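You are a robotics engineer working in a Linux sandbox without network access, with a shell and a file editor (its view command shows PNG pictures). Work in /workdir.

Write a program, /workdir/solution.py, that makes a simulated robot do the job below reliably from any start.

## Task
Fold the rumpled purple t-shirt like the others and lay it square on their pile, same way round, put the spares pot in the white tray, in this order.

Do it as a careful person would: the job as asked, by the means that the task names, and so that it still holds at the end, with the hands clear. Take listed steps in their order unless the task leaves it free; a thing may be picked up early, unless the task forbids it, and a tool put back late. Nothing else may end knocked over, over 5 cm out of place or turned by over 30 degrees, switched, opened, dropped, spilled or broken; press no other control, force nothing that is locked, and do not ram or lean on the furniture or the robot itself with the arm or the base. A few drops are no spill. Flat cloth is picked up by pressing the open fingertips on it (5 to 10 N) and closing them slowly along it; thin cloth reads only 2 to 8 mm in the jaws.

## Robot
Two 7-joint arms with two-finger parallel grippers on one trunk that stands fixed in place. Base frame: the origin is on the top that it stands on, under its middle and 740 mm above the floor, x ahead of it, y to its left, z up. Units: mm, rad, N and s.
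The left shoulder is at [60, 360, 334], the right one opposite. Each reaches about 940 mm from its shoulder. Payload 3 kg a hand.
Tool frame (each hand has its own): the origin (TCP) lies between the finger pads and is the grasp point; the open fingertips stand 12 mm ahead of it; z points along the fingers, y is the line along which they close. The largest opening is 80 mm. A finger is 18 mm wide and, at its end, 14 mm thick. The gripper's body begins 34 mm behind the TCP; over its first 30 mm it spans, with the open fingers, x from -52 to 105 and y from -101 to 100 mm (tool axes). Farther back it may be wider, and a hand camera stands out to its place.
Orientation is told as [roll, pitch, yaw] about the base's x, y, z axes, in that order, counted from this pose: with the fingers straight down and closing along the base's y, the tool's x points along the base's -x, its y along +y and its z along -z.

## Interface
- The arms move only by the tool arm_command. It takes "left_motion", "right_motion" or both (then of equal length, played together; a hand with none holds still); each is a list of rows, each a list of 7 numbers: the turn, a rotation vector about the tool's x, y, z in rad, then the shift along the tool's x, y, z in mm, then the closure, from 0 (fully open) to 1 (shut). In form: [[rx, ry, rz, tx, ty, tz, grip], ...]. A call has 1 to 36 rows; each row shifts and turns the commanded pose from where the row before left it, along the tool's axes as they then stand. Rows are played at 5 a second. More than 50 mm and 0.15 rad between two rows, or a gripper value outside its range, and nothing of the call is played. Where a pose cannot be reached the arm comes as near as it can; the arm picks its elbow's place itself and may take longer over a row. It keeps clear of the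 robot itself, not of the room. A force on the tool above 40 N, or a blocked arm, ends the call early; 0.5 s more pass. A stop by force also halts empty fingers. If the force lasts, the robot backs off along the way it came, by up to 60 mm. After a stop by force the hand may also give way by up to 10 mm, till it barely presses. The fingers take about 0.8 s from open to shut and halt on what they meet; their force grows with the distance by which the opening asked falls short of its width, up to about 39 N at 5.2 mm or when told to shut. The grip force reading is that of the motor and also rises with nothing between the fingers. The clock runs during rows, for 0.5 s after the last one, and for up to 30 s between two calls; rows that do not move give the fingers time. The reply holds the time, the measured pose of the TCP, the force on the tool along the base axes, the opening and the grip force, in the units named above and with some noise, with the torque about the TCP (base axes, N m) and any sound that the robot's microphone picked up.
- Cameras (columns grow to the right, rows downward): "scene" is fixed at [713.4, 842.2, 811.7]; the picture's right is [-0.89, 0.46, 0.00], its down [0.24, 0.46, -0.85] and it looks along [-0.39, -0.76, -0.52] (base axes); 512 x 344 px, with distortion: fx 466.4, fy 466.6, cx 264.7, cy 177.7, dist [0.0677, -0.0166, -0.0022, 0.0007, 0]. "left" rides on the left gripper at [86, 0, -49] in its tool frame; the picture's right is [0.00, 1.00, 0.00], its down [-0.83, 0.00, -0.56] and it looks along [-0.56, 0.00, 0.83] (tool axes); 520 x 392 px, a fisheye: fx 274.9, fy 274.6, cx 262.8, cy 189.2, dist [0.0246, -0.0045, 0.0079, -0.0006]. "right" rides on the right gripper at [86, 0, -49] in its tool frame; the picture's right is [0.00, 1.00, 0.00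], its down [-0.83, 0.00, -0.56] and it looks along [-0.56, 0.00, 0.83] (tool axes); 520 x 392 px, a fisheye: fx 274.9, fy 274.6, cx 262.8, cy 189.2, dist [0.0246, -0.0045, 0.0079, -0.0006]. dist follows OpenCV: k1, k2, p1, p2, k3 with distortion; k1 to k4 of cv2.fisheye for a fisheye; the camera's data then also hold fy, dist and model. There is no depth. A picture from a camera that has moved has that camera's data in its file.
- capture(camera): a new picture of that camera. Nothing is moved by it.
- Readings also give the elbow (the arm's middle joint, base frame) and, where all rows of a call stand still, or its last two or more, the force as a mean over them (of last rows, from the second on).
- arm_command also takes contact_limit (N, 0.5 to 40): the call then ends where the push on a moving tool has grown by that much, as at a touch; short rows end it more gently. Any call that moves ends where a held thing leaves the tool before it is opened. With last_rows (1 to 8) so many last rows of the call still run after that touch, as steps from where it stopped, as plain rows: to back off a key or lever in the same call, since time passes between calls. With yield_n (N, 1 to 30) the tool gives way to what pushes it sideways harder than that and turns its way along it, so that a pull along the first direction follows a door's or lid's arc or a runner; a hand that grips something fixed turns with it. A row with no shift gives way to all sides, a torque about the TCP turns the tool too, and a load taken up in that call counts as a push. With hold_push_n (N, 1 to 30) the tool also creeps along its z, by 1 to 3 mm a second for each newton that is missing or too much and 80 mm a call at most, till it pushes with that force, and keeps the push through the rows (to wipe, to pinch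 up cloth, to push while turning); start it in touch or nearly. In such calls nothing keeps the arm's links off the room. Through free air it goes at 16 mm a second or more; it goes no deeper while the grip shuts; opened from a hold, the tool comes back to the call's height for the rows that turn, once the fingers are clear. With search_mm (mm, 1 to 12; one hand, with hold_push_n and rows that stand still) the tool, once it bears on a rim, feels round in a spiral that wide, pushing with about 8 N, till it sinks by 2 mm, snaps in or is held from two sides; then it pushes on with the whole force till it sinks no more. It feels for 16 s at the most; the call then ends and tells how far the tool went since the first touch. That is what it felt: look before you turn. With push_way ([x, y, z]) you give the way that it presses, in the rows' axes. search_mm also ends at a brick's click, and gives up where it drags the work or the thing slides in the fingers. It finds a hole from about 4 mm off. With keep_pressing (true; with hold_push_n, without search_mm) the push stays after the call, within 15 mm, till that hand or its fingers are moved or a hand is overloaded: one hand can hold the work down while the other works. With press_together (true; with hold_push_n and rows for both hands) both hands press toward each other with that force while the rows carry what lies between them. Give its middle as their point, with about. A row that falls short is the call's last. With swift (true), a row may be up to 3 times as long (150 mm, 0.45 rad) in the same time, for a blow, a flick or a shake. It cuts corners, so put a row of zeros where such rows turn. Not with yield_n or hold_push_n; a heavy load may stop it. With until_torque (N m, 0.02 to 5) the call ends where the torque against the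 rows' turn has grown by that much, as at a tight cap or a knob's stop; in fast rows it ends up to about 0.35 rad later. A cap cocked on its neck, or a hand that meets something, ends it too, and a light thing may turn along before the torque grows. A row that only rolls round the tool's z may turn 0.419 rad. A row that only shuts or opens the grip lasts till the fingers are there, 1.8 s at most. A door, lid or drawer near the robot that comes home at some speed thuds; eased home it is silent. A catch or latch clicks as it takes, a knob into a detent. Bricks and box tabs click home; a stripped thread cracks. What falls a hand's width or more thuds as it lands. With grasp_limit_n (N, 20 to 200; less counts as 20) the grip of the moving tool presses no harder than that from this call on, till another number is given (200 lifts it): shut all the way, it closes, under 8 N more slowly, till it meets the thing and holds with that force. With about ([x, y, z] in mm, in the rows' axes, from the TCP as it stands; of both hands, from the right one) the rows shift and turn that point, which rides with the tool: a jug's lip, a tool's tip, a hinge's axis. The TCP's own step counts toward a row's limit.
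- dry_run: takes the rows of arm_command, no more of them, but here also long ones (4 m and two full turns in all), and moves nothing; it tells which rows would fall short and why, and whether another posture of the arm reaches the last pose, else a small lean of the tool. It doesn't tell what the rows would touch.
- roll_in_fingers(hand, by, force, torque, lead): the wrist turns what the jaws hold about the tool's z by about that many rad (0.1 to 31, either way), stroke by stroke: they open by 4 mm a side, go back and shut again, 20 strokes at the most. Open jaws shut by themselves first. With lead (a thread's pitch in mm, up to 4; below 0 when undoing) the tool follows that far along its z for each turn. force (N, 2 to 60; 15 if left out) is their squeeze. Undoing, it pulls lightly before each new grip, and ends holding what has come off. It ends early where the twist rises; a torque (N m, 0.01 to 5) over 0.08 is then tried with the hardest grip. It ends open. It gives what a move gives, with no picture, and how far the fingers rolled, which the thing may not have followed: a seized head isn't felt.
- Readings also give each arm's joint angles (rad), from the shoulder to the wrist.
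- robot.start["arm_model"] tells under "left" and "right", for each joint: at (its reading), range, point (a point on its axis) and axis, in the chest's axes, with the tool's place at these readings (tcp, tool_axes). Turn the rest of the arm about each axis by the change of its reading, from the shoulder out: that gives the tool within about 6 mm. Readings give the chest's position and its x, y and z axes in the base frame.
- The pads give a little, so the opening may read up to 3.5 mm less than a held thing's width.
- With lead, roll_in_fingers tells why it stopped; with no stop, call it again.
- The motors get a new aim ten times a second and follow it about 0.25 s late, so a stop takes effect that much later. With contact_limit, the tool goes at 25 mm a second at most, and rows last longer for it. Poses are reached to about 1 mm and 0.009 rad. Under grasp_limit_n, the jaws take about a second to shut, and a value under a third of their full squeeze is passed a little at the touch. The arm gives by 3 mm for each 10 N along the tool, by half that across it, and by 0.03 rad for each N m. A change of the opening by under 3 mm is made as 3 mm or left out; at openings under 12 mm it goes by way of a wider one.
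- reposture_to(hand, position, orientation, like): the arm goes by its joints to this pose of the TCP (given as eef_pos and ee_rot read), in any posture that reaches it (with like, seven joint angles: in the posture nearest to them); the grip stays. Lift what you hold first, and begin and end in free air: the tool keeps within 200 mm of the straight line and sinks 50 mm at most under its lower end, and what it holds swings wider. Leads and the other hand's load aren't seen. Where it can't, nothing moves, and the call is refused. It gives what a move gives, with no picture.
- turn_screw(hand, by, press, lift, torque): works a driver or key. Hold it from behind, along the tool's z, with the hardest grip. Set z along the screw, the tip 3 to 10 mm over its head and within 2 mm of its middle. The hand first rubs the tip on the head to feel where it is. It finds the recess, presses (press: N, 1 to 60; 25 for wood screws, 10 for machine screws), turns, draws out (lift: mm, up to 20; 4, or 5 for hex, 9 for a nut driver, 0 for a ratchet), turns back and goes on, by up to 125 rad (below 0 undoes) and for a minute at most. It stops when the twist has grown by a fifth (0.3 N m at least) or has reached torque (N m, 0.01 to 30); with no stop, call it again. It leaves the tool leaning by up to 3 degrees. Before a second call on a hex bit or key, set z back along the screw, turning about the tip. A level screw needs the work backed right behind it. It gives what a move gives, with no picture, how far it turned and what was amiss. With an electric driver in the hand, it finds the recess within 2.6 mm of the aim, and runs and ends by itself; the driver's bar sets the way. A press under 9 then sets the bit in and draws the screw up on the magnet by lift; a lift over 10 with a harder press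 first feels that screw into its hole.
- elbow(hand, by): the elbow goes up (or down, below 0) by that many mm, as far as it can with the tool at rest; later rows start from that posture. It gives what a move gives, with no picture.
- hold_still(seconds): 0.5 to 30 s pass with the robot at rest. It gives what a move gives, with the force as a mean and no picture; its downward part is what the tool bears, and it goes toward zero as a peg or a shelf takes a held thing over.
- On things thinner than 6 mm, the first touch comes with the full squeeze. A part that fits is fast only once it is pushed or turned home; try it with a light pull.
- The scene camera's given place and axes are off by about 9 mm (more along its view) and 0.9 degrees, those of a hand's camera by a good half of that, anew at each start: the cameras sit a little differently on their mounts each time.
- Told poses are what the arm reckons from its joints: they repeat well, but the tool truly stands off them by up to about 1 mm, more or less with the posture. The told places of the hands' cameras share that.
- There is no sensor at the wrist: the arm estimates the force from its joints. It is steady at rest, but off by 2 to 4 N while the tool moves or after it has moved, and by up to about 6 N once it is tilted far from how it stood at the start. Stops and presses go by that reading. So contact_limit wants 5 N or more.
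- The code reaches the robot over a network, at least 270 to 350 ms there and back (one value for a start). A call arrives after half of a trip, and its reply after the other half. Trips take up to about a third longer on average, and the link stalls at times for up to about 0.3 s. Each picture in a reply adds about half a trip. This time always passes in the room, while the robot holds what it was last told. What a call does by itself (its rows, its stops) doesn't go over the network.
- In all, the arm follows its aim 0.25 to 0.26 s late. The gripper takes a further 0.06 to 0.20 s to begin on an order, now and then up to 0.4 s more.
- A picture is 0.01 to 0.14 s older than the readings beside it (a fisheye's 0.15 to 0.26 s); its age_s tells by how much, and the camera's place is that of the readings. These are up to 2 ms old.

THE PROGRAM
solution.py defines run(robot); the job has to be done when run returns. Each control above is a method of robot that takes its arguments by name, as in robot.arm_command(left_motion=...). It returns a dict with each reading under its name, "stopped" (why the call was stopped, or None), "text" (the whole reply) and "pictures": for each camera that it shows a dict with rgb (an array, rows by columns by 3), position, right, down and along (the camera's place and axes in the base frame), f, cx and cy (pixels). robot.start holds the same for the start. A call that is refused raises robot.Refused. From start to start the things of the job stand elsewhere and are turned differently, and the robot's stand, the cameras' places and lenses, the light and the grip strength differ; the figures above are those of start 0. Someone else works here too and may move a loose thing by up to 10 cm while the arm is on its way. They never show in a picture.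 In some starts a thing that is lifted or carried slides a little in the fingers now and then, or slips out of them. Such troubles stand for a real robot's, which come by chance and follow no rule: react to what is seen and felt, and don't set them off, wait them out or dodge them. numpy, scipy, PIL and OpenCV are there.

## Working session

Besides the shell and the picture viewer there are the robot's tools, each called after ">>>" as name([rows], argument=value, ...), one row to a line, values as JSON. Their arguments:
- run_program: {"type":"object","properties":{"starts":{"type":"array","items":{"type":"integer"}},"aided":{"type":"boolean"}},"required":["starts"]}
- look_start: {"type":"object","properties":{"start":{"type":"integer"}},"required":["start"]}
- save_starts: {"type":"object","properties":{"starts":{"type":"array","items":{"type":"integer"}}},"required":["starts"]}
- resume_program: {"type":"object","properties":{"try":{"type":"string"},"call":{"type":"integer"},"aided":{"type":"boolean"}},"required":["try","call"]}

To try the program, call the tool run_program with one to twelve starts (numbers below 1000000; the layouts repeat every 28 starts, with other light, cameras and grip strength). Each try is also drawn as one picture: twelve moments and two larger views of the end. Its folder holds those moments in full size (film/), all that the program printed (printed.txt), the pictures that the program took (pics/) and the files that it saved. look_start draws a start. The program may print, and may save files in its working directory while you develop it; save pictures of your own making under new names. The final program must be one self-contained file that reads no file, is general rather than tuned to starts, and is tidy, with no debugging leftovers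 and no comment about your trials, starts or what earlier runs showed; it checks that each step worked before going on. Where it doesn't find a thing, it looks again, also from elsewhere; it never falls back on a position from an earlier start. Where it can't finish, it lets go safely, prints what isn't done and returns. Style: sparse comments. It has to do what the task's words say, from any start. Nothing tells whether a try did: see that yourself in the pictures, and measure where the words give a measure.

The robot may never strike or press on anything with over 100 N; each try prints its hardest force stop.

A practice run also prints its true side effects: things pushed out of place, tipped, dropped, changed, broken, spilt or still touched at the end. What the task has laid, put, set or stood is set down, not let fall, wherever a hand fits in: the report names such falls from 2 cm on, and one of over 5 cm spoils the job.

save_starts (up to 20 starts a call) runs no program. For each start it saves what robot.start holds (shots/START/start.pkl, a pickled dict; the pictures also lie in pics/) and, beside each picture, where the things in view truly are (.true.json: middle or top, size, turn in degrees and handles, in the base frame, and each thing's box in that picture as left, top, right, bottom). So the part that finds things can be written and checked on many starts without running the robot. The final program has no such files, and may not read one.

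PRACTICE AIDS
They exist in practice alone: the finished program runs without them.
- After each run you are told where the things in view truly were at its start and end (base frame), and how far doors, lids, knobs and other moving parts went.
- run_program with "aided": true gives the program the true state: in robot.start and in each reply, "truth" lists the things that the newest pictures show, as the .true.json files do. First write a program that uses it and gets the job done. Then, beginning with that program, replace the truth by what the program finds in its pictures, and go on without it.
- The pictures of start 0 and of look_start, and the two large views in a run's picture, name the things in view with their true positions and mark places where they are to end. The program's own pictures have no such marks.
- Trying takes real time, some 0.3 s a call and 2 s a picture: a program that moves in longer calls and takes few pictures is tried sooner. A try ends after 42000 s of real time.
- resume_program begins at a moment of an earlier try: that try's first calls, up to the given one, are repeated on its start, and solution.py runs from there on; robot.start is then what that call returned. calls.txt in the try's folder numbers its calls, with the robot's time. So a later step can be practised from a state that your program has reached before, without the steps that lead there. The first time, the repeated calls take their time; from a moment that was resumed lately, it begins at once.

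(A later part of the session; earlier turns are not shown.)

```bash
cd /workdir; sed -n 1,520p dev/main.py
```

```text
"""Folds the rumpled t-shirt, lays it on the pile, then puts the spares pot in the white tray.

The shirt is hung from a sleeve, spread face down by one side, folded in three lengthwise and in
half across, and turned over on to the pile. Lengths are in mm, angles in degrees.
"""
import cv2
import numpy as np
from numpy.linalg import norm
from scipy.ndimage import gaussian_filter1d
from scipy.optimize import least_squares
from scipy.spatial.transform import Rotation as Rot

HANDS = ("left", "right")
SHOULDER = {"left": np.array([60.0, 360.0, 334.0]), "right": np.array([60.0, -360.0, 334.0])}
FINGERS_DOWN = np.diag([-1.0, 1.0, -1.0])
CAMERA_PLACE, CAMERA_TILT = np.array([86.0, 0.0, -49.0]), 34.0
HAND_SPHERES = np.array([[0, -75, -60, 27], [0, -35, -60, 27], [0, 35, -60, 27], [0, 75, -60, 27],
                         [0, -45, -8, 14], [0, 45, -8, 14], [-36, 0, -55, 18], [88, 0, -50, 20],
                         [0, 0, -130, 46], [0, 0, -210, 52]], float)
GRID_X, GRID_Y = np.arange(-60.0, 640.0), np.arange(-860.0, 740.0)
UP = np.array([0.0, 0.0, 1.0])
AJAR, SHUT = 0.4, 1.0

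SHIRT_LENGTH, SHIRT_HALF_WIDTH = 411.0, 140.0
SLEEVE_TIP = (-80.0, 240.0)  # from the neck, along and across the shirt
FOLDED_LENGTH, FOLDED_WIDTH, PILE_TOP = 227.0, 187.0, 41.0
POT_MIDDLE, POT_GRIP = 17.0, 25.0


def log(*a):  #D
    with open("log.txt", "a") as f:  #D
        print(*[np.round(x, 2).tolist() if isinstance(x, (np.ndarray, float)) else x for x in a], file=f)  #D
#D
#D
class Setback(Exception):
    """A step did not work."""


class Blocked(Setback):
    """A move fell short."""


class Missed(Setback):
    """A grasp came up empty and disturbed nothing, so the step can be repeated."""


# ---------------------------------------------------------------- geometry

def unit(v):
    return np.asarray(v, float) / norm(v)


def heading(angle):
    return np.array([np.cos(np.radians(angle)), np.sin(np.radians(angle))])


def bearing(v):
    return np.degrees(np.arctan2(v[1], v[0]))


def farthest(points, direction):
    return points[np.argmax(points @ direction)]


def turn(axis, angle):
    return Rot.from_rotvec(np.radians(angle) * np.asarray(axis, float)).as_matrix()


def tool(yaw=0.0, pitch=0.0, roll=0.0):
    """Turned about the vertical, then with the wrist leant to +x (pitch) and to -y (roll)."""
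    return Rot.from_euler("zyx", [yaw, pitch, roll], degrees=True).as_matrix() @ FINGERS_DOWN


def pointing(fingers, camera_side=UP, spin=0.0):
    z = unit(fingers)
    x = unit(camera_side - z * (z @ camera_side))
    return np.stack([x, np.cross(z, x), z], 1) @ turn(UP, spin)


def leaning(way, lean):
    """Fingers down, with the camera and the wrist's lean toward a level direction."""
    way = np.array([*way, 0.0])
    return turn(np.cross(UP, way), lean) @ pointing(-UP, way)


def overhead(camera, tilt=0.0):
    Q = tool(0, CAMERA_TILT + tilt)
    return np.asarray(camera, float) - Q @ CAMERA_PLACE, Q, AJAR


def wrist_room(hand, p, Q):
    """How much farther the wrist is from the shoulder than in the fully bent arm."""
    joint = p - 210 * Q[:, 2] - SHOULDER[hand]
    to_elbow = 320 * UP + 0.3 * joint * [1, 1, 0] - joint
    return norm(joint + 88 * unit(to_elbow - Q[:, 2] * (to_elbow @ Q[:, 2]))) - 212


def within_reach(hand, p, yaw, pitch):
    """The pose, moved and leant as far as needed for the arm to be neither too bent nor too straight."""
    aside = p[1] - SHOULDER[hand][1]
    p = np.array([max(p[0], SHOULDER[hand][0] + np.sqrt(max(0.0, 188 ** 2 - aside ** 2))), p[1], p[2]])
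    while wrist_room(hand, p, tool(yaw, pitch)) < 15 and pitch < 45:
        pitch += 1
    while wrist_room(hand, p, tool(yaw, pitch)) > 470 and pitch > 0:
        pitch -= 1
    return p, tool(yaw, pitch)


def approaches(p, leans=(38, 44)):
    """The right hand's leaning postures at p, those clearest of the post and of its own base first."""
    def merit(azimuth, lean):
        Q = turn(UP, azimuth) @ tool(0, lean)
        centres, radii = p + HAND_SPHERES[:, :3] @ Q.T, HAND_SPHERES[:, 3]
        post = norm(centres[:, :2], axis=1) - radii - np.where(centres[:, 2] < 130, 62, 22)
        base = norm((centres - SHOULDER["right"])[:, :2], axis=1) - radii - np.where(centres[:, 2] < 45, 90, 70)
        return min(post.min(), base.min(), wrist_room("right", p, Q), 50) - 0.1 * abs(azimuth) - 3 * lean, Q
    rated = [merit(azimuth, lean) for azimuth in range(-90, 91, 10) for lean in leans]
    return [Q for _, Q in sorted(rated, key=lambda pair: -pair[0])]


def joints_for(model, p, Q, guess):
    """Joint angles near a guess, above all in the third joint, for a pose in the chest's frame."""
    def error(q):
        place, rotation = np.array(model["tcp"], float), np.array(model["tool_axes"], float).T
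        for point, axis, angle in reversed(list(zip(model["point"], model["axis"], q - model["at"]))):
            R = Rot.from_rotvec(angle * unit(axis)).as_matrix()
            place, rotation = point + R @ (place - point), R @ rotation
        return np.r_[place - p, 300 * Rot.from_matrix(rotation @ Q.T).as_rotvec(), (q - guess) * [3, 1, 9, 1, 1, 1, 1]]
    low, high = (np.array(model["range"]) + [0.05, -0.05]).T
    return least_squares(error, np.clip(guess, low + 0.01, high - 0.01), bounds=(low, high), max_nfev=30).x


def rows_between(poses):
    return [[float(x) for x in (*Rot.from_matrix(R.T @ Q).as_rotvec(), *(R.T @ (q - p)), closure)]
            for (p, R, _), (q, Q, closure) in zip(poses, poses[1:])]


class Frame:
    """Coordinates on the table: u along a direction, v to the right of it."""

    def __init__(self, origin, along):
        self.origin, self.U = np.asarray(origin, float), unit(along)
        self.V = np.array([self.U[1], -self.U[0]])

    def at(self, u, v, *z):
        return np.array([*(self.origin + u * self.U + v * self.V), *z])

    def of(self, points):
        return (points - self.origin) @ self.U, (points - self.origin) @ self.V


# ---------------------------------------------------------------- cameras

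def project(pic, points):
    d = np.asarray(points, float) - pic["position"]
    x, y, z = d @ pic["right"], d @ pic["down"], d @ pic["along"]
    r = np.hypot(x, y) + 1e-9
    t = np.arctan2(r, z)
    scale = t * np.polyval([*pic["dist"][::-1], 1], t * t) / r
    return np.stack([x * scale * pic["f"] + pic["cx"], y * scale * pic["fy"] + pic["cy"]], -1)


def rays(pic, pixels):
    a, b = (pixels[..., 0] - pic["cx"]) / pic["f"], (pixels[..., 1] - pic["cy"]) / pic["fy"]
    t = r = np.hypot(a, b) + 1e-9
    for _ in range(8):
        t = r / np.polyval([*pic["dist"][::-1], 1], t * t)
    local = np.stack([a / r * np.sin(t), b / r * np.sin(t), np.cos(t)], -1)
    return local @ np.array([pic["right"], pic["down"], pic["along"]])


def on_plane(pic, pixels, level, axis=2):
    d = rays(pic, pixels)
    return pic["position"] + d * ((level - pic["position"][axis]) / d[..., axis])[..., None]


def remounted(pic, mount):
    """The picture with its camera shifted and turned on its mount."""
    axes = np.array([pic["right"], pic["down"], pic["along"]], float)
    right, down, along = Rot.from_rotvec(mount[3:6]).as_matrix() @ axes
    return {**pic, "position": pic["position"] + mount[:3] @ axes, "right": right, "down": down, "along": along}


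def from_above(pic, image, z):
    """An image laid on to the table grid at height z."""
    X, Y = np.meshgrid(GRID_X, GRID_Y, indexing="ij")
    pixels = project(pic, np.stack([X, Y, np.full_like(X, z)], -1)).astype(np.float32)
    return cv2.remap(np.asarray(image, np.float32), pixels[..., 0], pixels[..., 1], cv2.INTER_LINEAR)


def tints(pic):
    """Blue and red against green (log ratios), with the light's colour taken out."""
    image = cv2.GaussianBlur(np.asarray(pic["rgb"], np.float32), (0, 0), 0.7) + 4
    r, g, b = np.moveaxis(np.log(image), 2, 0)
    blue, red = b - g, r - g
    pale = (image.mean(2) > 80) & (image.max(2) < 250) & (np.abs(blue) < 0.25) & (np.abs(red) < 0.3)
    if pale.sum() > 500:
        return blue - np.median(blue[pale]), red - np.median(red[pale])
    return blue, red


def purple(pic):
    """Above zero where there is purple cloth."""
    blue, red = tints(pic)
    return np.minimum(blue, 1.8 * red) - 0.24


def pink(blue, red):
    return (red > 0.25) & (red > blue + 0.12) & (blue > 0.03)


def brightness(pic):
    return np.log(np.asarray(pic["rgb"], np.float32).mean(2) + 8)


def past_gripper(pic):
    """Where the picture shows the room rather than the hand's own fingers."""
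    clear = np.ones(pic["rgb"].shape[:2])
    clear[275:, :205] = clear[275:, 315:] = clear[345:] = 0
    return clear


def contours(mask):
    found = cv2.findContours(mask.astype(np.uint8), cv2.RETR_EXTERNAL, cv2.CHAIN_APPROX_NONE)[0]
    return sorted(found, key=cv2.contourArea, reverse=True)


def on_table(contour):
    return contour[:, 0, ::-1] + np.array([GRID_X[0], GRID_Y[0]])


# ---------------------------------------------------------------- finding things

def find_shirt(pic, y_limit, z=4.0):
    """The loose shirt's outline, counter-clockwise."""
    found = contours((from_above(pic, purple(pic), z) > 0) & (GRID_Y < y_limit))
    if found and cv2.contourArea(found[0]) > 8000:
        return on_table(found[0])


def find_cuff(outline):
    """A short straight edge between two square corners: each corner with its inward direction."""
    if outline is None:
        return None
    ring = gaussian_filter1d(np.tile(outline, (3, 1)), 2, axis=0)
    walked = np.r_[0, np.cumsum(norm(np.diff(ring, axis=0), axis=1))]
    ring = np.stack([np.interp(np.arange(walked[-1]), walked, ring[:, k]) for k in (0, 1)], 1)
    best, cuff = 2.7, None
    for i in range(len(ring) // 3, 2 * len(ring) // 3):
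        for j in range(i + 78, i + 100, 3):
            edge = Frame(ring[i + 7], ring[j - 7] - ring[i + 7])
            ends, sides = ring[[i - 3, j + 3]], [unit(ring[i - 17] - ring[i - 3]), unit(ring[j + 17] - ring[j + 3])]
            cost = np.abs(edge.of(ring[i + 7:j - 7])[1]).mean() + 3 * sum(norm(s + edge.V) for s in sides)
            if cost < best:
                best = cost
                cuff = [(p + s * edge.of(p)[1], unit(s + k * edge.U)) for p, s, k in zip(ends, sides, (1, -1))]
    log("   cuff", best)  #D
    return cuff


def find_print(pic, z):
    """The points of the heart that is printed on a shirt's front."""
    blue, red = tints(pic)
    cloth = from_above(pic, (np.minimum(blue, 1.8 * red) > 0.3) & (blue > red + 0.12), z) > 0.5
    rest = cv2.morphologyEx((~cloth).astype(np.uint8), cv2.MORPH_CLOSE, np.ones((11, 11)))
    _, labels, stats, _ = cv2.connectedComponentsWithStats(rest)
    for label, (_, _, width, height, area) in enumerate(stats):
        if label and 5000 < area < 11000 and max(width, height) < 140:
            return np.argwhere(labels == label) + [GRID_X[0], GRID_Y[0]]


def find_heart(pic):
    heart = find_print(pic, PILE_TOP)
    return None if heart is None else heart.mean(0)


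def find_pile(pic, top=PILE_TOP):
    """The pile's frame (u runs from the collars to the folded edges), its length and its width."""
    heart = find_print(pic, top)
    if heart is None:
        return None
    for contour in contours(from_above(pic, purple(pic), top - 8) > 0):
        outline = on_table(contour).astype(np.float32)
        if cv2.pointPolygonTest(outline, tuple(heart.mean(0)), False) > 0:
            a, b, c, _ = cv2.boxPoints(cv2.minAreaRect(outline))
            across, along = sorted((b - a, c - b), key=norm)
            if 190 < norm(along) < 270 and 150 < norm(across) < 230:
                to_tip = np.mean(((heart - heart.mean(0)) @ along) ** 3)
                log("   skew", float(to_tip / np.std(heart @ along) ** 3))  #D
                return Frame((a + c) / 2, along * np.sign(to_tip)), norm(along), norm(across)


def find_edge(pic):
    """Points on the table's front edge, where the top gives way to the dark floor."""
    clear = cv2.erode(from_above(pic, past_gripper(pic), 0), np.ones((21, 21))) > 0.99
    level = cv2.GaussianBlur(from_above(pic, brightness(pic), 0), (0, 0), 1.5)
    drop = (level[:-6] - level[6:]) * (clear[:-6] & clear[6:]) * (GRID_X[3:-3, None] > 380)
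    columns = np.flatnonzero((np.abs(GRID_Y - pic["position"][1]) < 350) & (GRID_Y % 10 == 0))
    rows = drop[:, columns].argmax(0)
    points = np.stack([GRID_X[rows + 3], GRID_Y[columns], 0 * rows], 1)[drop[rows, columns] > 0.35]
    if len(points) >= 10:
        points = points[np.abs(points[:, 0] - np.median(points[:, 0])) < 10]
    if len(points) >= 10:
        return points


def find_pot(pic):
    blue, red = tints(pic)
    on_shirt = cv2.blur(((purple(pic) > 0) & (blue > red)).astype(np.float32), (31, 31)) > 0.08
    patches = (pink(blue, red) & ~on_shirt).astype(np.uint8)
    for contour in contours(cv2.morphologyEx(patches, cv2.MORPH_CLOSE, np.ones((5, 5)))):
        m = cv2.moments(cv2.convexHull(contour))
        if m["m00"] > 20:
            place = on_plane(pic, np.array([m["m10"], m["m01"]]) / m["m00"], POT_MIDDLE)
            sight = place - pic["position"]
            if 28 < np.sqrt(m["m00"]) * norm(sight) / pic["f"] < 52 and sight @ pic["along"] > 0:
                return place[:2]


def find_tray(pic, near=None):
    """The tray's frame: four straight rims of the right size round a plain, pale floor.

    Near a known frame, two rims will do.
    """
    blue, red = tints(pic)
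    pale = (np.abs(blue) < 0.2) & (np.abs(red) < 0.2)
    pale = cv2.erode(from_above(pic, pale * past_gripper(pic), 20), np.ones((9, 9))) > 0.9
    by_pot = cv2.dilate(from_above(pic, pink(blue, red), 20), np.ones((25, 25))) > 0.5
    level = cv2.GaussianBlur(from_above(pic, brightness(pic), 20), (0, 0), 1.3)
    slope = np.stack(np.gradient(level), -1) * pale[..., None]
    X, Y = np.meshgrid(GRID_X[::2], GRID_Y[::2], indexing="ij")

    def halved(image):
        return np.pad(cv2.resize(image.astype(np.float32), X.shape[::-1], interpolation=cv2.INTER_AREA), 45)

    def mean_at(image, offsets):
        corners = np.round(np.array(offsets) / 2).astype(int) + 45
        return sum(image[i:i + X.shape[0], j:j + X.shape[1]] for i, j in corners) / len(offsets)

    busy = halved((np.minimum(norm(slope, axis=2) / 0.02, 1) + ~pale) * ~by_pot)
    best, tray = 0.38 if near else 0.55, None
    for angle in [bearing(near.U)] if near else range(0, 180, 4):
        f, steps = Frame((0, 0), heading(angle)), np.linspace(-1, 1, 7)
        rim = halved(np.clip((np.abs(slope @ f.U) - np.abs(slope @ f.V)) / 0.015, -1, 1))
        rim = cv2.GaussianBlur(rim, (0, 0), 1)
        sides = [mean_at(rim, [f.at(u, 34 * t) for t in steps]) for u in (-62, 62)]
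        sides += [-mean_at(rim, [f.at(48 * t, v) for t in steps]) for v in (-47, 47)]
        if near:
            sides = [np.maximum(*sides[:2]), np.maximum(*sides[2:])]
        floor = mean_at(busy, [f.at(u, v) for u in (-32, 0, 32) for v in (-18, 0, 18)])
        score = (np.mean(sides, 0) + np.min(sides, 0) - floor) / 2
        if near:
            score *= np.hypot(X - near.origin[0], Y - near.origin[1]) < 12
        if score.max() > best:
            best, tray = score.max(), Frame((X.flat[score.argmax()], Y.flat[score.argmax()]), f.U)
    log("   tray", float(best), tray and tray.origin)  #D
    return tray


def largest_cloth(pic):
    found = contours(purple(pic) > 0)
    if not found or cv2.contourArea(found[0]) < 1500:
        raise Setback("no cloth hangs where it should")
    return found[0]


def lowest_ray(pic):
    """The line of sight to the lowest point of the shirt that hangs before a level camera.

    The hem's opening is too dark to show a colour, so dark patches count unless they reach down to the table.
    """
    grey = cv2.blur(np.asarray(pic["rgb"], np.float32).mean(2), (3, 3))
    cloth = cv2.drawContours(np.zeros(grey.shape, np.uint8), [largest_cloth(pic)], 0, 1, -1)
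    for patch in contours((grey < np.median(grey[cloth > 0]) + 40) & (cloth == 0))[:40]:
        if rays(pic, patch[:, 0].astype(float))[:, 2].min() > -0.12:
            cv2.drawContours(cloth, [patch], 0, 1, -1)
    lines = rays(pic, contours(cv2.morphologyEx(cloth, cv2.MORPH_OPEN, np.ones((3, 3))))[0][:, 0].astype(float))
    return pic["position"], unit(lines[lines[:, 2] < lines[:, 2].min() + 0.006].mean(0))


def find_tip(pic, near):
    """The lowest point of the sleeve that hangs over the table's edge."""
    outline = on_plane(pic, largest_cloth(pic)[:, 0].astype(float), near[0], 0)
    outline = outline[norm(outline - near, axis=1) < 90]
    if not len(outline):
        raise Setback("the sleeve does not hang over the table's edge")
    return farthest(outline, -UP)


def crossing(lines):
    """The point nearest to some lines, and its greatest distance from them."""
    across = [np.eye(3) - np.outer(d, d) for _, d in lines]
    point = np.linalg.solve(sum(across), sum(A @ o for A, (o, _) in zip(across, lines)))
    return point, max(norm(A @ (point - o)) for A, (o, _) in zip(across, lines))


def calibrate(pics):
    """The camera's true seat on its mount: that under which its pictures agree about the landmarks."""
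    def pixel(pic, place, z):
        return None if place is None else project(pic, [*place, z])

    def miss(pic, seen, point):
        d, w = rays(pic, seen), point - pic["position"]
        return (w - d * (d @ w)) / (1 + norm(w) / 400)

    def residuals(x, with_pot):
        r = [x[:3] / 4, x[3:6] / 0.007, [(x[10] - PILE_TOP) / 4]]
        for pic, (pot, heart, edge) in zip(pics, marks):
            pic = remounted(pic, x)
            if pot is not None and with_pot:
                r.append(miss(pic, pot, np.array([*x[6:8], POT_MIDDLE])))
            if heart is not None:
                r.append(miss(pic, heart, x[8:11]))
            if edge is not None:
                r.append((on_plane(pic, edge, 0)[:, 0] - x[11]) / np.sqrt(len(edge) / 2))
        return np.concatenate(r)

    marks = []
    for pic in pics:
        edge = find_edge(pic)
        marks.append((pixel(pic, find_pot(pic), POT_MIDDLE), pixel(pic, find_heart(pic), PILE_TOP),
                      None if edge is None else project(pic, edge)))
    for with_pot in (True, False):
        x = np.array([0.0] * 6 + [*pics[0]["position"][:2]] * 2 + [PILE_TOP, pics[0]["position"][0]])
        for loss in ("linear", "soft_l1"):
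            x = least_squares(residuals, x, loss=loss, f_scale=1.5, x_scale=[5] * 3 + [0.01] * 3 + [50] * 6,
                              args=(with_pot,)).x
        log("   calibrate", x[:3], np.degrees(x[3:6]), x[6:], float(np.abs(residuals(x, with_pot)).max()), ["".join("-+"[m is not None] for m in k) for k in marks])  #D
        if np.abs(residuals(x, with_pot)).max() < 5:
            return x[:6]
    return np.zeros(6)


# ---------------------------------------------------------------- moving

class Arms:
    def __init__(self, robot):
        self.robot, self.reply = robot, robot.start
        self.aim = {hand: self.measured(hand, 0.0) for hand in HANDS}
        self.mount = {hand: np.zeros(6) for hand in HANDS}

    def measured(self, hand, closure):
        rotation = Rot.from_euler("xyz", self.reply[hand + "_ee_rot"]).as_matrix() @ FINGERS_DOWN
        return np.array(self.reply[hand + "_eef_pos"], float), rotation, closure

    def place(self, hand):
        return self.aim[hand][0]

    def width(self, hand):
        return self.reply[hand + "_width"]

    def holds(self, hand):
        return self.aim[hand][2] == SHUT and self.width(hand) > 1.2

    def look(self, hand):
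        reply = self.robot.capture(camera=hand)
        log("   look", hand, [(t.get("own_corners"), t.get("neck")) for t in reply.get("truth") or [] if t["name"] == "purple t-shirt"])  #D
        return remounted(reply["pictures"][hand], self.mount[hand])

    def path(self, ways, step):
        at = {hand: self.aim[hand] for hand in HANDS if any(hand in way for way in ways)}
        path = []
        for way in ways:
            legs, rows = {}, way.get("rows", 1)
            for hand, (p, R, g) in at.items():
                goal = (*way.get(hand, ()), None, None, None)
                q, Q, c = (old if new is None else new for old, new in zip((p, R, g), goal))
                twist = Rot.from_matrix(R.T @ Q).as_rotvec()
                legs[hand] = p, q - p, R, twist, c, g - c
                rows = max(rows, int(np.ceil(max(norm(q - p) / step, norm(twist) / 0.13))))
            for t in np.linspace(0, 1, rows + 1)[1:]:
                at = {hand: (p + t * shift, R @ Rot.from_rotvec(t * twist).as_matrix(), c + (1 - t) * back)
                      for hand, (p, shift, R, twist, c, back) in legs.items()}
                path.append(at)
        return path

    def go(self, *ways, step=45.0, **options):
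        """Moves through ways, each {hand: (place, rotation, closure), "rows": least number of rows}.

        Parts that are None or left out stay. Returns whether a contact_limit ended the move.
        """
        path = self.path(ways, step)
        for first in range(0, len(path), 36):
            part, motions = path[first:first + 36], {}
            held = [hand for hand in part[0] if self.holds(hand) and all(at[hand][2] == SHUT for at in part)]
            for hand in part[0]:
                motions[hand + "_motion"] = rows_between([self.aim[hand]] + [at[hand] for at in part])
            self.reply = self.robot.arm_command(**motions, **options)
            ended = self.reply["stopped"] or ("out of reach" in self.reply["text"] and "out of reach")
            for hand, goal in part[-1].items():
                actual = self.measured(hand, goal[2])
                log(f"  {hand[0]} n={len(part)} t={self.reply['clock']}", actual[0], "off", actual[0] - goal[0], "w", self.width(hand), "F", self.reply[hand + "_force"], "q", np.round(self.reply[hand + "_joint angles"], 1))  #D
                drifted = abs(goal[0][2]) > 30 and norm(actual[0] - goal[0]) > 2.5
                self.aim[hand] = actual if ended or drifted else goal
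            if ended:  #D
                log("   TEXT", ended, [l for l in self.reply["text"].split("\n") if "joints allow" not in l and not l.startswith(("left_", "right_", "chest", "clock"))])  #D
            if not all(self.holds(hand) for hand in held):
                raise Setback("what was held slipped from the fingers")
            if self.reply["stopped"] and "contact_limit" in options:
                return True
            if self.reply["stopped"] or any(norm(self.place(hand) - goal[0]) > 25 for hand, goal in part[-1].items()):
                raise Blocked(f"a move ended early ({ended})")
        return False

    def reaches(self, hand, places, Q):
        rows = rows_between([self.aim[hand]] + [(p, Q, self.aim[hand][2]) for p in places])
        return "every row is in reach" in self.robot.dry_run(**{hand + "_motion": rows})["text"]

    def settle(self, hand, p, Q, closure=None, swing=0.0):
        """Goes by the joints to a pose, with the wrist unwound and the elbow up or swung outward."""
        side, p = 1 if hand == "left" else -1, np.asarray(p, float)
        base = -side * np.arctan2(*(p - 210 * Q[:, 2] - SHOULDER[hand])[1::-1])
        roll = side * np.arctan2(-Q[0, 1], Q[1, 1])
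        guess = [base - swing, swing / 2, swing, 2.1, -swing / 2, 1.3, base + roll - 2 * np.pi * (roll > 1.8)]
        like = joints_for(self.robot.start["arm_model"][hand], p - self.robot.start["chest position"], Q, guess)
        try:
            self.reply = self.robot.reposture_to(
                hand=hand, position=[float(x) for x in p], like=[float(x) for x in like],
                orientation=[float(x) for x in Rot.from_matrix(Q @ FINGERS_DOWN).as_euler("xyz")])
        except self.robot.Refused as refusal:
```

```bash
cd /workdir; sed -n 520,975p dev/main.py
```

```text
        except self.robot.Refused as refusal:
            raise Setback(f"a pose is out of reach ({refusal})") from None
        log(f"  {hand[0]} settle t={self.reply['clock']}", self.reply[hand + "_eef_pos"], "q", np.round(self.reply[hand + "_joint angles"], 1), "dev", float(np.abs(like - self.reply[hand + "_joint angles"]).max()), self.reply["stopped"])  #D
        if self.reply["stopped"]:
            self.aim[hand] = self.measured(hand, self.aim[hand][2])
            raise Setback(f"a move ended early ({self.reply['stopped']})")
        self.aim[hand] = p, Q, self.aim[hand][2]
        if closure is not None and closure != self.aim[hand][2]:
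            self.go({hand: (None, None, closure)})

    def pinch(self, spots, inward, z=12.3):
        """Presses the open fingertips on the cloth and closes them; an empty hand tries again farther in."""
        ajar = {hand: self.aim[hand][2] for hand in spots}
        empty = list(spots)
        for deeper in (0, 7, 14):
            def level(height, rows):
                return {"rows": rows, **{hand: ([*(spots[hand] + deeper * inward), height],) for hand in empty}}
            try:
                self.go(level(42, 1), level(21, 2), level(z, 3),
                        {"rows": 3, **{hand: (None, None, SHUT) for hand in empty}})
            except Blocked:
                pass
            empty = [hand for hand in spots if not 2 < self.width(hand) < 16]
            if not empty:
                return
            log("   EMPTY", empty)  #D
            self.go({hand: (self.place(hand) + 10 * UP, None, ajar[hand]) for hand in empty}, level(50, 2))
        self.go({hand: (None, None, ajar[hand]) for hand in spots},
                {hand: ([*spot, 130],) for hand, spot in spots.items()})
        raise Missed("the fingers caught no cloth")

    def release(self, away):
        """Opens the fingers and slips them off the cloth, each hand along its level direction."""
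        def step(along, up, closure):
            return {hand: (self.place(hand) + [*(along * way), up], None, closure) for hand, way in away.items()}
        self.go(step(0, 0, 0.85), step(14, 3, 0.6), step(22, 20, 0.6), step(22, 60, AJAR))


# ---------------------------------------------------------------- the job

class Job:
    def __init__(self, robot):
        self.arms = Arms(robot)
        self.pile = self.heart = self.edge = self.side = self.end = self.axis = None

    def at(self, x, y, z):
        """A place given from the table's front edge and from the pile's end of the free stretch."""
        return np.array([self.edge + x, self.end + y, z], float)

    def search(self, hand, find, spots, what):
        for spot in spots:
            self.arms.settle(hand, *overhead(spot))
            found = find(self.arms.look(hand))
            if found is not None:
                return found
        raise Setback(f"{what} was not found")

    def shirt_outline(self, y, z):
        spots = [self.at(-111, y, 430), self.at(-90, y - 60, 470), self.at(-140, y + 40, 470)]
        return self.search("left", lambda pic: find_shirt(pic, self.side, z), spots, "the shirt")

    def survey(self):
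        """Calibrates the hands' cameras and measures the pile, the table's edge and the free stretch."""
        arms = self.arms
        arms.go({hand: ([max(arms.place(hand)[0], 400), arms.place(hand)[1], 350], None, AJAR) for hand in HANDS},
                {"left": overhead([370, 200, 470], 6), "right": overhead([370, -300, 480], 6)})
        pics = {hand: [arms.look(hand)] for hand in HANDS}
        heart = find_heart(pics["left"][0])
        if heart is None:
            heart = self.search("left", find_heart, [[350, y, 450] for y in (450, 250, 50)], "the pile")
        y = heart[1]
        for left, right in ((([400, y - 150, 300], tool(-165, 5)), ([400, y - 745, 300], tool(165, 5))),
                            (([440, y - 20, 300], tool(-80, 25, 10)), ([440, y - 785, 300], tool(80, 25, -5))),
                            (overhead([heart[0] + 50, y, 400]), overhead([360, y - 740, 420]))):
            arms.go({"left": left, "right": right})
            for hand in HANDS:
                pics[hand].append(arms.look(hand))
        for hand in HANDS:
            arms.mount[hand] = calibrate(pics[hand])
            pics[hand] = [remounted(pic, arms.mount[hand]) for pic in pics[hand]]
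        edges = [edge for edge in map(find_edge, pics["left"] + pics["right"]) if edge is not None]
        if not edges:
            edges = [self.search("left", find_edge, [[380, y - k, 400] for k in (100, 300)], "the table's edge")]
        self.edge = np.median(np.concatenate(edges)[:, 0])
        self.measure_pile(heart)
        self.side = self.pile.origin[1] - 97
        tray, pot = find_tray(pics["right"][-1]), find_pot(pics["right"][-1])
        things = [tray.at(u, v)[1] for u in (-62, 62) for v in (-47, 47)] if tray else []
        things += [pot[1] + 19] if pot is not None and pot[0] > 150 else []
        self.end = self.side - np.clip((self.side - 465 - max(things, default=self.side)) / 2, 0, 15)
        log("survey edge", self.edge, "pile", self.pile.origin, self.pile.U, "side", self.side, "end", self.end, "pot", pot, "mount", {h: m.tolist() for h, m in arms.mount.items()})  #D

    def measure_pile(self, near):
        def find(pic):
            heart, pile = find_heart(pic), find_pile(pic)
            log("   pile", heart, pile and (pile[0].origin.round(1), round(pile[1]), round(pile[2])))  #D
            if heart is not None and self.pile and norm(heart - self.heart) < 6:
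                return self.pile, self.heart
            return pile and (pile[0], heart)
        spots = [[near[0] + x, near[1] + y, z] for x, y, z in ((50, 0, 400), (80, -40, 470), (20, 40, 470))]
        self.pile, self.heart = self.search("left", find, spots, "the pile")

    def hang(self):
        """Lifts the shirt by a sleeve, so that the opposite corner of the hem hangs lowest."""
        arms = self.arms

        def cuff(pic):
            return find_cuff(find_shirt(pic, self.side))
        arms.settle("right", self.at(89, -705, 280), tool(90, 20, 30), 0.0)
        spots = [self.at(-101, -260, 430), self.at(-81, -420, 380), self.at(-141, -160, 430)]
        corner, inward = self.search("left", cuff, spots, "a sleeve")[0]
        Q = pointing(-UP, np.array([*inward, 0]) * (1 if inward[1] > 0 else -1))
        arms.go({"left": ([*(corner + 14 * inward), 170], Q)})
        near = cuff(arms.look("left"))
        log("cuff", corner, inward, near and near[0][0])  #D
        if near is None or norm(near[0][0] - corner) > 30:
            raise Missed("the sleeve is not where it was")
        spot = near[0][0] + 14 * near[0][1]
        arms.go({"left": ([*spot, 90],)})
        arms.pinch({"left": spot}, near[0][1])
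        top = np.array([self.edge - 81, max(self.end - 340, -100), 660])
        arms.go({"left": ([*spot, 150],)}, {"left": (top, tool(-90, 0, -30))})

    def take_hem(self):
        arms, top, lines = self.arms, self.arms.place("left"), []
        for azimuth, lean, away, z in ((55, 60, 180, 190), (0, 70, 130, 204)):
            place = [*(top[:2] + away * heading(azimuth - 90)), z]
            arms.go({"right": (place, turn(UP, azimuth) @ tool(90, 0, lean), 0.0)})
            lines.append(lowest_ray(arms.look("right")))
        corner, doubt = crossing(lines)
        log("lowest", corner, doubt)  #D
        if doubt > 12 or norm((corner - top)[:2]) > 110:
            raise Missed("the shirt's lowest corner was not found")
        if not 440 < top[2] - corner[2] < 560:
            raise Setback("the shirt does not hang by its diagonal")
        grip = corner + 16 * UP
        arms.go({"right": (grip - [0, 70, 0], tool(90, 0, 90))}, {"right": (grip,), "rows": 3},
                {"right": (None, None, SHUT)})
        if not arms.holds("right"):
            arms.go({"right": (None, None, 0.0)}, {"right": (grip + [40, -150, 30], tool(90, 0, 70))})
            raise Missed("the hem was missed")

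    def lay_diagonal(self):
        """Lays the shirt down between the hands, which leaves the other sleeve on the far side."""
        arms = self.arms
        half = norm(arms.place("left") - arms.place("right")) / 2 - 4
        start = (arms.place("left") + arms.place("right")) / 2
        slant = half * np.array([0, *heading(15)])
        ways = []
        for t in np.linspace(0, 1, 5)[1:]:
            middle = start + t * (self.at(-41, -445, 330) + slant - start)
            line = half * np.array([0, *heading(90 - 75 * t)])
            ways.append({"left": (middle + line, tool(-90, 30 * t, -30 * (1 - t))),
                         "right": (middle - line, tool(90, 30 * t, 90 * (1 - t)))})
        arms.go(*ways)
        arms.go({hand: (arms.place(hand) - 60 * UP,) for hand in HANDS},
                {hand: within_reach(hand, arms.place(hand) - [150, 0, 190], yaw, 30)
                 for hand, yaw in zip(HANDS, (-90, 90))},
                {"left": within_reach("left", self.at(-241, -220, 130), -90, 30),
                 "right": within_reach("right", self.at(-251, -445, 80), 90, 25)}, step=40)
        arms.go({"left": (None, None, AJAR)}, {"left": (arms.place("left") + [60, 0, 100],)})

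    def take_sleeve(self):
        arms = self.arms
        for spot in (self.at(-101, -255, 420), self.at(-60, -230, 330)):
            arms.go({"left": overhead(spot)})
            cuff = find_cuff(find_shirt(arms.look("left"), self.side))
            if cuff:
                break
        else:
            raise Setback("the second sleeve does not show")
        corner, inward = cuff[1]
        log("sleeve", corner, inward)  #D
        arms.go({"left": ([*(corner + 17 * inward), 100], tool(-90))})
        arms.pinch({"left": corner + 17 * inward}, inward)

    def spread(self):
        """Hangs the shirt by one side, draws it over the edge on to the table and folds that side in."""
        arms = self.arms

        def both(xl, zl, xr, zr, pitch_l=30, pitch_r=20, yl=-83):
            return {"left": within_reach("left", self.at(xl, yl, zl), -90, pitch_l),
                    "right": within_reach("right", self.at(xr, -405, zr), 90, pitch_r)}
        arms.go({"left": ([*arms.place("left")[:2], 120],)},
                both(-21, 560, -21, 453), both(80, 530, 90, 423), both(89, 227, 104, 120))
        arms.go(both(-229, 227, -201, 120), both(-233, 135, -246, 34, 30, 20), step=35)
        arms.go(both(-181, 125, -240, 32, 25, 25, -90), both(-126, 80, -234, 28, 25, 25, -101),
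                both(-90, 27, -230, 23, 15, 25, -108), step=25)
        arms.release({hand: heading(-10) for hand in HANDS})
        arms.go({"left": (arms.place("left") + 80 * UP,), "right": (self.at(-110, -440, 130),)})
        arms.settle("right", self.at(-1, -620, 220), tool(90, 10))

    def measure_shirt(self):
        """The frame of the spread shirt, from its neck, the far corner of its hem, and the far fold's place."""
        outline = self.shirt_outline(-223, 4)
        hem = farthest(outline, heading(-50))
        along = 85.0
        for _ in range(3):
            neck = Frame(farthest(outline, heading(along - 12)), heading(along)).at(-4, -52)
            along = bearing(neck - hem) - bearing((SHIRT_LENGTH, SHIRT_HALF_WIDTH))
        shirt = Frame(neck, heading(along))
        u, v = shirt.of(outline)
        log("shirt neck", neck, "hem", hem, "diag", norm(neck - hem), "axis", bearing(shirt.U), "near v", [round(v[np.abs(u - k) < 10].min()) for k in range(-390, 0, 60) if (np.abs(u - k) < 10).any()])  #D
        if abs(norm(neck - hem) - np.hypot(SHIRT_LENGTH, SHIRT_HALF_WIDTH)) > 35 or abs(v.min() + 92) > 35:
            raise Setback("the shirt did not spread out flat")
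        return shirt, hem, np.clip(v[np.abs(u + 70) < 15].min() + FOLDED_WIDTH, 86, 104)

    def fold_far_side(self):
        """Takes the sleeve that hangs over the table's edge and the hem's corner, and folds them in."""
        arms = self.arms
        shirt, hem, fold = self.measure_shirt()
        flat, plane = shirt.at(*SLEEVE_TIP), self.edge + 8
        tip, way = np.array([plane, flat[1], self.edge + 3 - flat[0]]), unit([-0.7, -0.7, 0])
        corner = hem + 14 * shirt.U - 8 * shirt.V
        arms.go({"left": ([plane + 121, tip[1] + 85, 200], tool(40, 20), 0.0), "right": ([*corner, 90], tool(90))},
                {"left": ([plane + 121, tip[1] + 60, 0], pointing([-0.5, -0.7, -0.4]))})
        for _ in range(3):
            arms.go({"left": (tip + [90, 10, 5], pointing([-0.35, -0.9, -0.25]))})
            grip = find_tip(arms.look("left"), tip) + 14 * UP
            log("tip", tip, grip)  #D
            arms.go({"left": (grip - 70 * way, pointing([-0.5, -0.85, -0.1]))},
                    {"left": (grip + 3 * way, pointing(way)), "rows": 4}, {"left": (None, None, SHUT)})
            if arms.holds("left"):
                break
            arms.go({"left": (None, None, 0.0)}, {"left": (grip - 70 * way, pointing([-0.5, -0.85, -0.1]))})
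        else:
            raise Setback("the hanging sleeve was missed")
        try:
            arms.pinch({"right": corner}, unit(shirt.U - shirt.V))
        except Missed:
            raise Setback("the hem's corner was missed") from None

        def arc(angle, aside, higher=0):
            down, out = (-grip[2] - 12) * heading(angle)
            return np.array([self.edge + 3 + out, grip[1] + aside, higher - down])
        u, v = shirt.of(np.array([self.edge + 4 - grip[2], grip[1]]))
        v, last = 2 * fold + 28 - v, [-0.31, -0.85, -0.42]
        log("far fold", float(fold), "release", float(u), float(v))  #D

        def hem_at(p, z, pitch=0):
            return within_reach("right", np.array([*p, z]), 90, pitch)
        arms.go({"left": (arc(40, 0), pointing([-0.6, -0.8, 0], spin=25))},
                {"left": (arc(85, 0), pointing([-0.5, -0.85, -0.1], spin=65))},
                {"left": (arc(130, 3), pointing([-0.3, -0.9, -0.3], spin=110)), "right": hem_at(corner - 3 * shirt.V, 24)},
                {"left": (arc(170, 14, 10), pointing(last, spin=155)), "right": hem_at(corner - 15 * shirt.V, 34)},
                {"left": (shirt.at(u, 98, 122), pointing(last, spin=180)), "right": hem_at(shirt.at(-395, 102), 40)},
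                {"left": (shirt.at(u, 49 + v / 2, 110), pointing(last, spin=198)), "right": hem_at(shirt.at(-395, 89), 36, -8)},
                {"left": (shirt.at(u, v, 82), pointing(last, spin=215)), "right": hem_at(shirt.at(-395, 76), 26, -15)},
                step=35)
        arms.go({"left": (None, None, 0.5)}, {"left": (arms.place("left") - 50 * unit(last),)})
        arms.release({"right": -shirt.V})
        arms.go({"left": (self.at(-31, -88, 220), pointing(last, spin=170), AJAR),
                 "right": (self.at(-41, -500, 140), tool(70, 10))})
        arms.settle("right", self.at(-21, -660, 220), tool(20, 10))

    def fold_in_half(self):
        """Takes the hem with both hands and lays it on the shoulders."""
        arms = self.arms
        outline = self.shirt_outline(-223, 8)
        strip = Frame((0, 0), heading(90))
        for _ in range(3):
            u, v = strip.of(outline)
            bands = [(u > u.min() + 30) & (u < u.min() + 90), (u > u.max() - 120) & (u < u.max() - 60)]
            low, high = (strip.at(u[band].mean(), (v[band].min() + v[band].max()) / 2) for band in bands)
            strip = Frame(low, high - low)
        u, v = strip.of(outline)
        hem, top = u[np.abs(v) < 10].min(), u.max()
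        log("strip", strip.origin, bearing(strip.U), "hem", hem, u.min(), "top", top, "sides", [(round(v[np.abs(u - k) < 10].min()), round(v[np.abs(u - k) < 10].max())) for k in np.arange(hem + 20, top - 20, 60)])  #D
        if abs(top - hem - SHIRT_LENGTH) > 45 or not 140 < np.ptp(v) < 235:
            raise Setback("the shirt's sides are not folded in")
        self.axis = strip.U
        far, near = sorted(HANDS, key=lambda hand: norm(SHOULDER[hand][:2] - strip.at(top / 2, 0)))
        across = {near: v[bands[0]].min() + 24, far: v[bands[0]].max() - 26}
        start = {hand: np.median(u[(np.abs(v - across[hand]) < 9) & (u < hem + 50)]) + 14 for hand in HANDS}
        posture = {near: leaning(-strip.V, 9), far: leaning(strip.V, 25)}
        log("hem grips", across, start)  #D

        def both(share, z, closure=None):
            goal = 2 * (top - FOLDED_LENGTH) - 30
            return {hand: (strip.at(u + share * (goal - 2 * u), across[hand], z), posture[hand], closure)
                    for hand, u in start.items()}
        arms.settle(far, strip.at(hem, across[far] + 130, 170), posture[far], swing=0.8)
        arms.settle(near, strip.at(start[near], across[near], 120), posture[near])
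        arms.go(both(0, 70, 0.45))
        try:
            arms.pinch({hand: strip.at(start[hand], across[hand]) for hand in HANDS}, strip.U, 14.5)
            arms.go(both(0.05, 52), both(0.23, 105), both(0.52, 128), both(0.83, 95), both(1, 46))
            arms.go({hand: (None, None, 0.3) for hand in HANDS}, both(1.05, 120))
        finally:
            if not any(arms.holds(hand) for hand in HANDS):
                arms.go({far: (arms.place(far) + [130, 0, 30],)})
                arms.go({hand: (self.at(arms.place(hand)[0] - self.edge + 40, y, 140),)
                         for hand, y in zip(HANDS, (-90, -430))})

    def lay_on_pile(self):
        """Lifts the packet by its folded edge and lays it down the other way up, collar first."""
        arms = self.arms
        arms.settle("right", self.at(50, -400, 170), leaning(Frame((0, 0), self.axis).V, 35), 0.3)
        self.measure_pile(self.heart)
        outline = self.shirt_outline(-160, 12)
        packet = Frame(outline.mean(0), self.axis)
        u, v = packet.of(outline)
        sides = v[u < u.min() + 50]
        middle, spread = (sides.min() + sides.max()) / 2, np.ptp(sides) / 2 - 20
        fold = max(u[np.abs(v - middle - k * spread) < 10].min() for k in (-1, 1))
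        length = u.max() - fold
        log("packet", packet.origin, "fold", fold, u.min(), "length", length, "sides", [(round(v[np.abs(u - k) < 10].min()), round(v[np.abs(u - k) < 10].max())) for k in np.arange(fold + 20, u.max() - 10, 35)])  #D
        if not 190 < length < 265 or not 140 < np.ptp(v) < 235:
            raise Setback("the shirt did not fold in half")

        def pair(centre, z, along, lean_l, lean_r, pitch=0, closure=None):
            f = Frame(centre, along)
            P = turn(np.cross(UP, [*f.U, 0]), pitch)
            return {"left": (f.at(0, -spread, z), P @ leaning(-f.V, lean_l), closure),
                    "right": (f.at(0, spread, z), P @ leaning(f.V, lean_r), closure)}
        grip = packet.at(fold + 9, middle)
        over = pair(grip, 90, packet.U, -7, 35, 0, 0.3)
        arms.settle("left", over["left"][0] + 40 * UP, over["left"][1])
        arms.go(over)
        try:
            arms.pinch({hand: over[hand][0][:2] for hand in HANDS}, packet.U, 14.5)
        except Missed:
            arms.go({"right": (self.at(50, -400, 170),)})
            raise
        pile, level = self.pile, PILE_TOP + length
        arms.go(pair(grip + 8 * packet.U, 50, packet.U, -7, 35),
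                pair(grip + 45 * packet.U + [35, 0], 150, heading(75), -5, 35),
                pair(pile.at(135, 265), level + 6, heading(55), -3, 35, 10),
                pair(pile.at(122, 225), level + 41, heading(15), 0, 38, 20))

        def laying(share, height, lean, pitch, closure=None):
            return pair(pile.at((share - 0.5) * length, 0), PILE_TOP + height * length, pile.U, 0, lean, pitch, closure)
        arms.go(pair(pile.at(52, 85), level + 41, pile.U, 0, 40, 35), laying(0.38, 1.14, 40, 50), laying(0.043, 1.03, 38, 60))
        arms.go(laying(0.043, 0.92, 38, 60), laying(0.215, 0.81, 38, 55), laying(0.536, 0.53, 40, 45),
                laying(0.773, 0.3, 40, 38), laying(0.9, 0.135, 40, 35))
        arms.go({hand: (None, None, 0.55) for hand in HANDS}, laying(1.06, 0.33, 45, 35),
                {"right": (pile.at(152, 285, 220),), "left": (pile.at(162, -35, 220), tool(-70, 35))})

    def check_pile(self):
        self.arms.settle("right", *overhead(self.at(-111, -640, 420)))
        spots = [self.pile.at(u, v, z) for u, v, z in ((65, 0, 410), (100, 40, 470))]
        pile, length, width = self.search("left", lambda pic: find_pile(pic, PILE_TOP + 18), spots, "the finished pile")
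        log("final", pile.origin, pile.U, float(length), float(width), "from", self.pile.origin)  #D
        return norm(pile.origin - self.pile.origin) < 15 and pile.U @ self.pile.U > 0.98

    def fold_shirt(self):
        for step in (self.hang, self.take_hem, self.lay_diagonal, self.take_sleeve, self.spread,
                     self.fold_far_side, self.fold_in_half, self.lay_on_pile):
            for tries_left in (2, 1, 0):
                try:
                    log("STEP", step.__name__)  #D
                    step()
                    break
                except Missed as miss:
                    log("MISSED", miss)  #D
                    if not tries_left:
                        raise

    def look_for(self, find, what):
        spots = [(-111, -640, 420), (-171, -520, 480), (-171, -780, 480), (-91, -760, 380), (-131, -900, 450)]
        return self.search("right", find, [self.at(*spot) for spot in spots], what)

    def take_pot(self, pot):
        arms = self.arms
        for _ in range(4):
            grip = np.array([*pot, POT_GRIP])
            nearer = grip + 5 * unit((SHOULDER["right"] - grip) * [1, 1, 0])
            choices = approaches(grip)
            Q = next((Q for Q in choices[:16] if arms.reaches("right", [grip - 110 * Q[:, 2], grip, nearer], Q)),
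                     choices[0])
            arms.settle("right", grip - 110 * Q[:, 2] + 15 * UP, Q, 0.0)
            seen = find_pot(arms.look("right"))
            log("pot", pot, seen, bearing(-Q[:2, 2]), float(np.degrees(np.arccos(-Q[2, 2]))))  #D
            if seen is None:
                raise Missed("the pot is not where it was")
            moved, pot = norm(seen - pot), seen
            if moved < 15:
                break
        arms.go({"right": ([*pot, POT_GRIP] - 55 * Q[:, 2],)})
        seen = find_pot(arms.look("right"))
        log("pot close", seen)  #D
        if seen is None or norm(seen - pot) > 12:
            raise Missed("the pot is not where it was")
        if arms.go({"right": ([*seen, POT_GRIP],), "rows": 4}, contact_limit=10):
            raise Missed("something is in the way of the pot")
        arms.go({"right": (None, None, SHUT)}, {"rows": 2}, grasp_limit_n=20)
        if not 28 < arms.width("right") < 42:
            raise Missed("the pot was missed")

    def carry_pot(self, tray):
        """Takes the pot low over the table, round the right arm's base, to above the tray."""
        start, Q0, _ = self.arms.aim["right"]
        goal = tray.at(0, 0, POT_GRIP + 36)
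        base, Q1 = SHOULDER["right"], approaches(goal, (38,))[0]
        (r0, a0), (r1, a1) = ((norm((p - base)[:2]), bearing(p - base)) for p in (start, goal))
        twist, ways = Rot.from_matrix(Q0.T @ Q1).as_rotvec(), []
        for t in np.linspace(0, 1, 9):
            radius = max(r0 + t * (r1 - r0), min(235, r0 + 400 * t, r1 + 400 * (1 - t)))
            place = base[:2] + radius * heading(a0 + t * (a1 - a0))
            z = np.interp(norm(place - tray.origin), (180, 230), (goal[2], POT_GRIP + 14))
            ways.append({"right": ([*place, z], Q0 @ Rot.from_rotvec(t * twist).as_matrix())})
        self.arms.go(*ways, step=25)
        return ways

    def set_pot_down(self, z):
        """Lowers the pot till it stands. Returns False if it meets something higher up than expected."""
        arms = self.arms
        p, Q, _ = arms.aim["right"]
        if arms.go({"right": ([*p[:2], z - 2],), "rows": 6}, contact_limit=6) and arms.place("right")[2] > z + 10:
            arms.go({"right": (p,)})
            return False
        log("placed at", arms.reply["right_eef_pos"])  #D
        arms.go({"right": (None, None, AJAR)}, {"rows": 2})
        arms.go({"right": (arms.place("right") - 15 * Q[:, 2] + 25 * UP,), "rows": 3},
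                {"right": (p - 90 * Q[:, 2] + 60 * UP,)})
        return True

    def stow_pot(self):
        arms, wary = self.arms, True
        for tries_left in range(5, -1, -1):
            tray, pot = self.look_for(find_tray, "the tray"), self.look_for(find_pot, "the pot")
            arms.settle("right", *overhead(tray.at(0, 0, 330)))
            tray = find_tray(arms.look("right")) or tray
            u, v = tray.of(pot)
            log("STEP pot", pot, tray.origin, u, v)  #D
            if abs(u) < 52 and abs(v) < 37:
                return
            if not tries_left:
                raise Setback("the pot could not be carried over")
            try:
                self.take_pot(pot)
                ways = self.carry_pot(tray)
                if wary and not find_tray(arms.look("right"), tray) or not self.set_pot_down(POT_GRIP + 4):
                    wary = False
                    arms.go(*ways[::-1], step=25)
                    self.set_pot_down(POT_GRIP)
            except Setback as setback:
                log("SETBACK", setback)  #D
                p, Q, _ = arms.aim["right"]
                if not (arms.holds("right") and arms.width("right") > 28 and self.set_pot_down(POT_GRIP)):
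                    arms.go({"right": (None, None, 0.0)}, {"right": (p - 110 * Q[:, 2] + 30 * UP,)})


def run(robot):
    job = Job(robot)
    try:
        job.survey()
        job.fold_shirt()
        log("RESULT", job.check_pile())  #D
        job.stow_pot()
    except Exception:  #D
        import traceback  #D
        log(traceback.format_exc()[-900:])  #D
```

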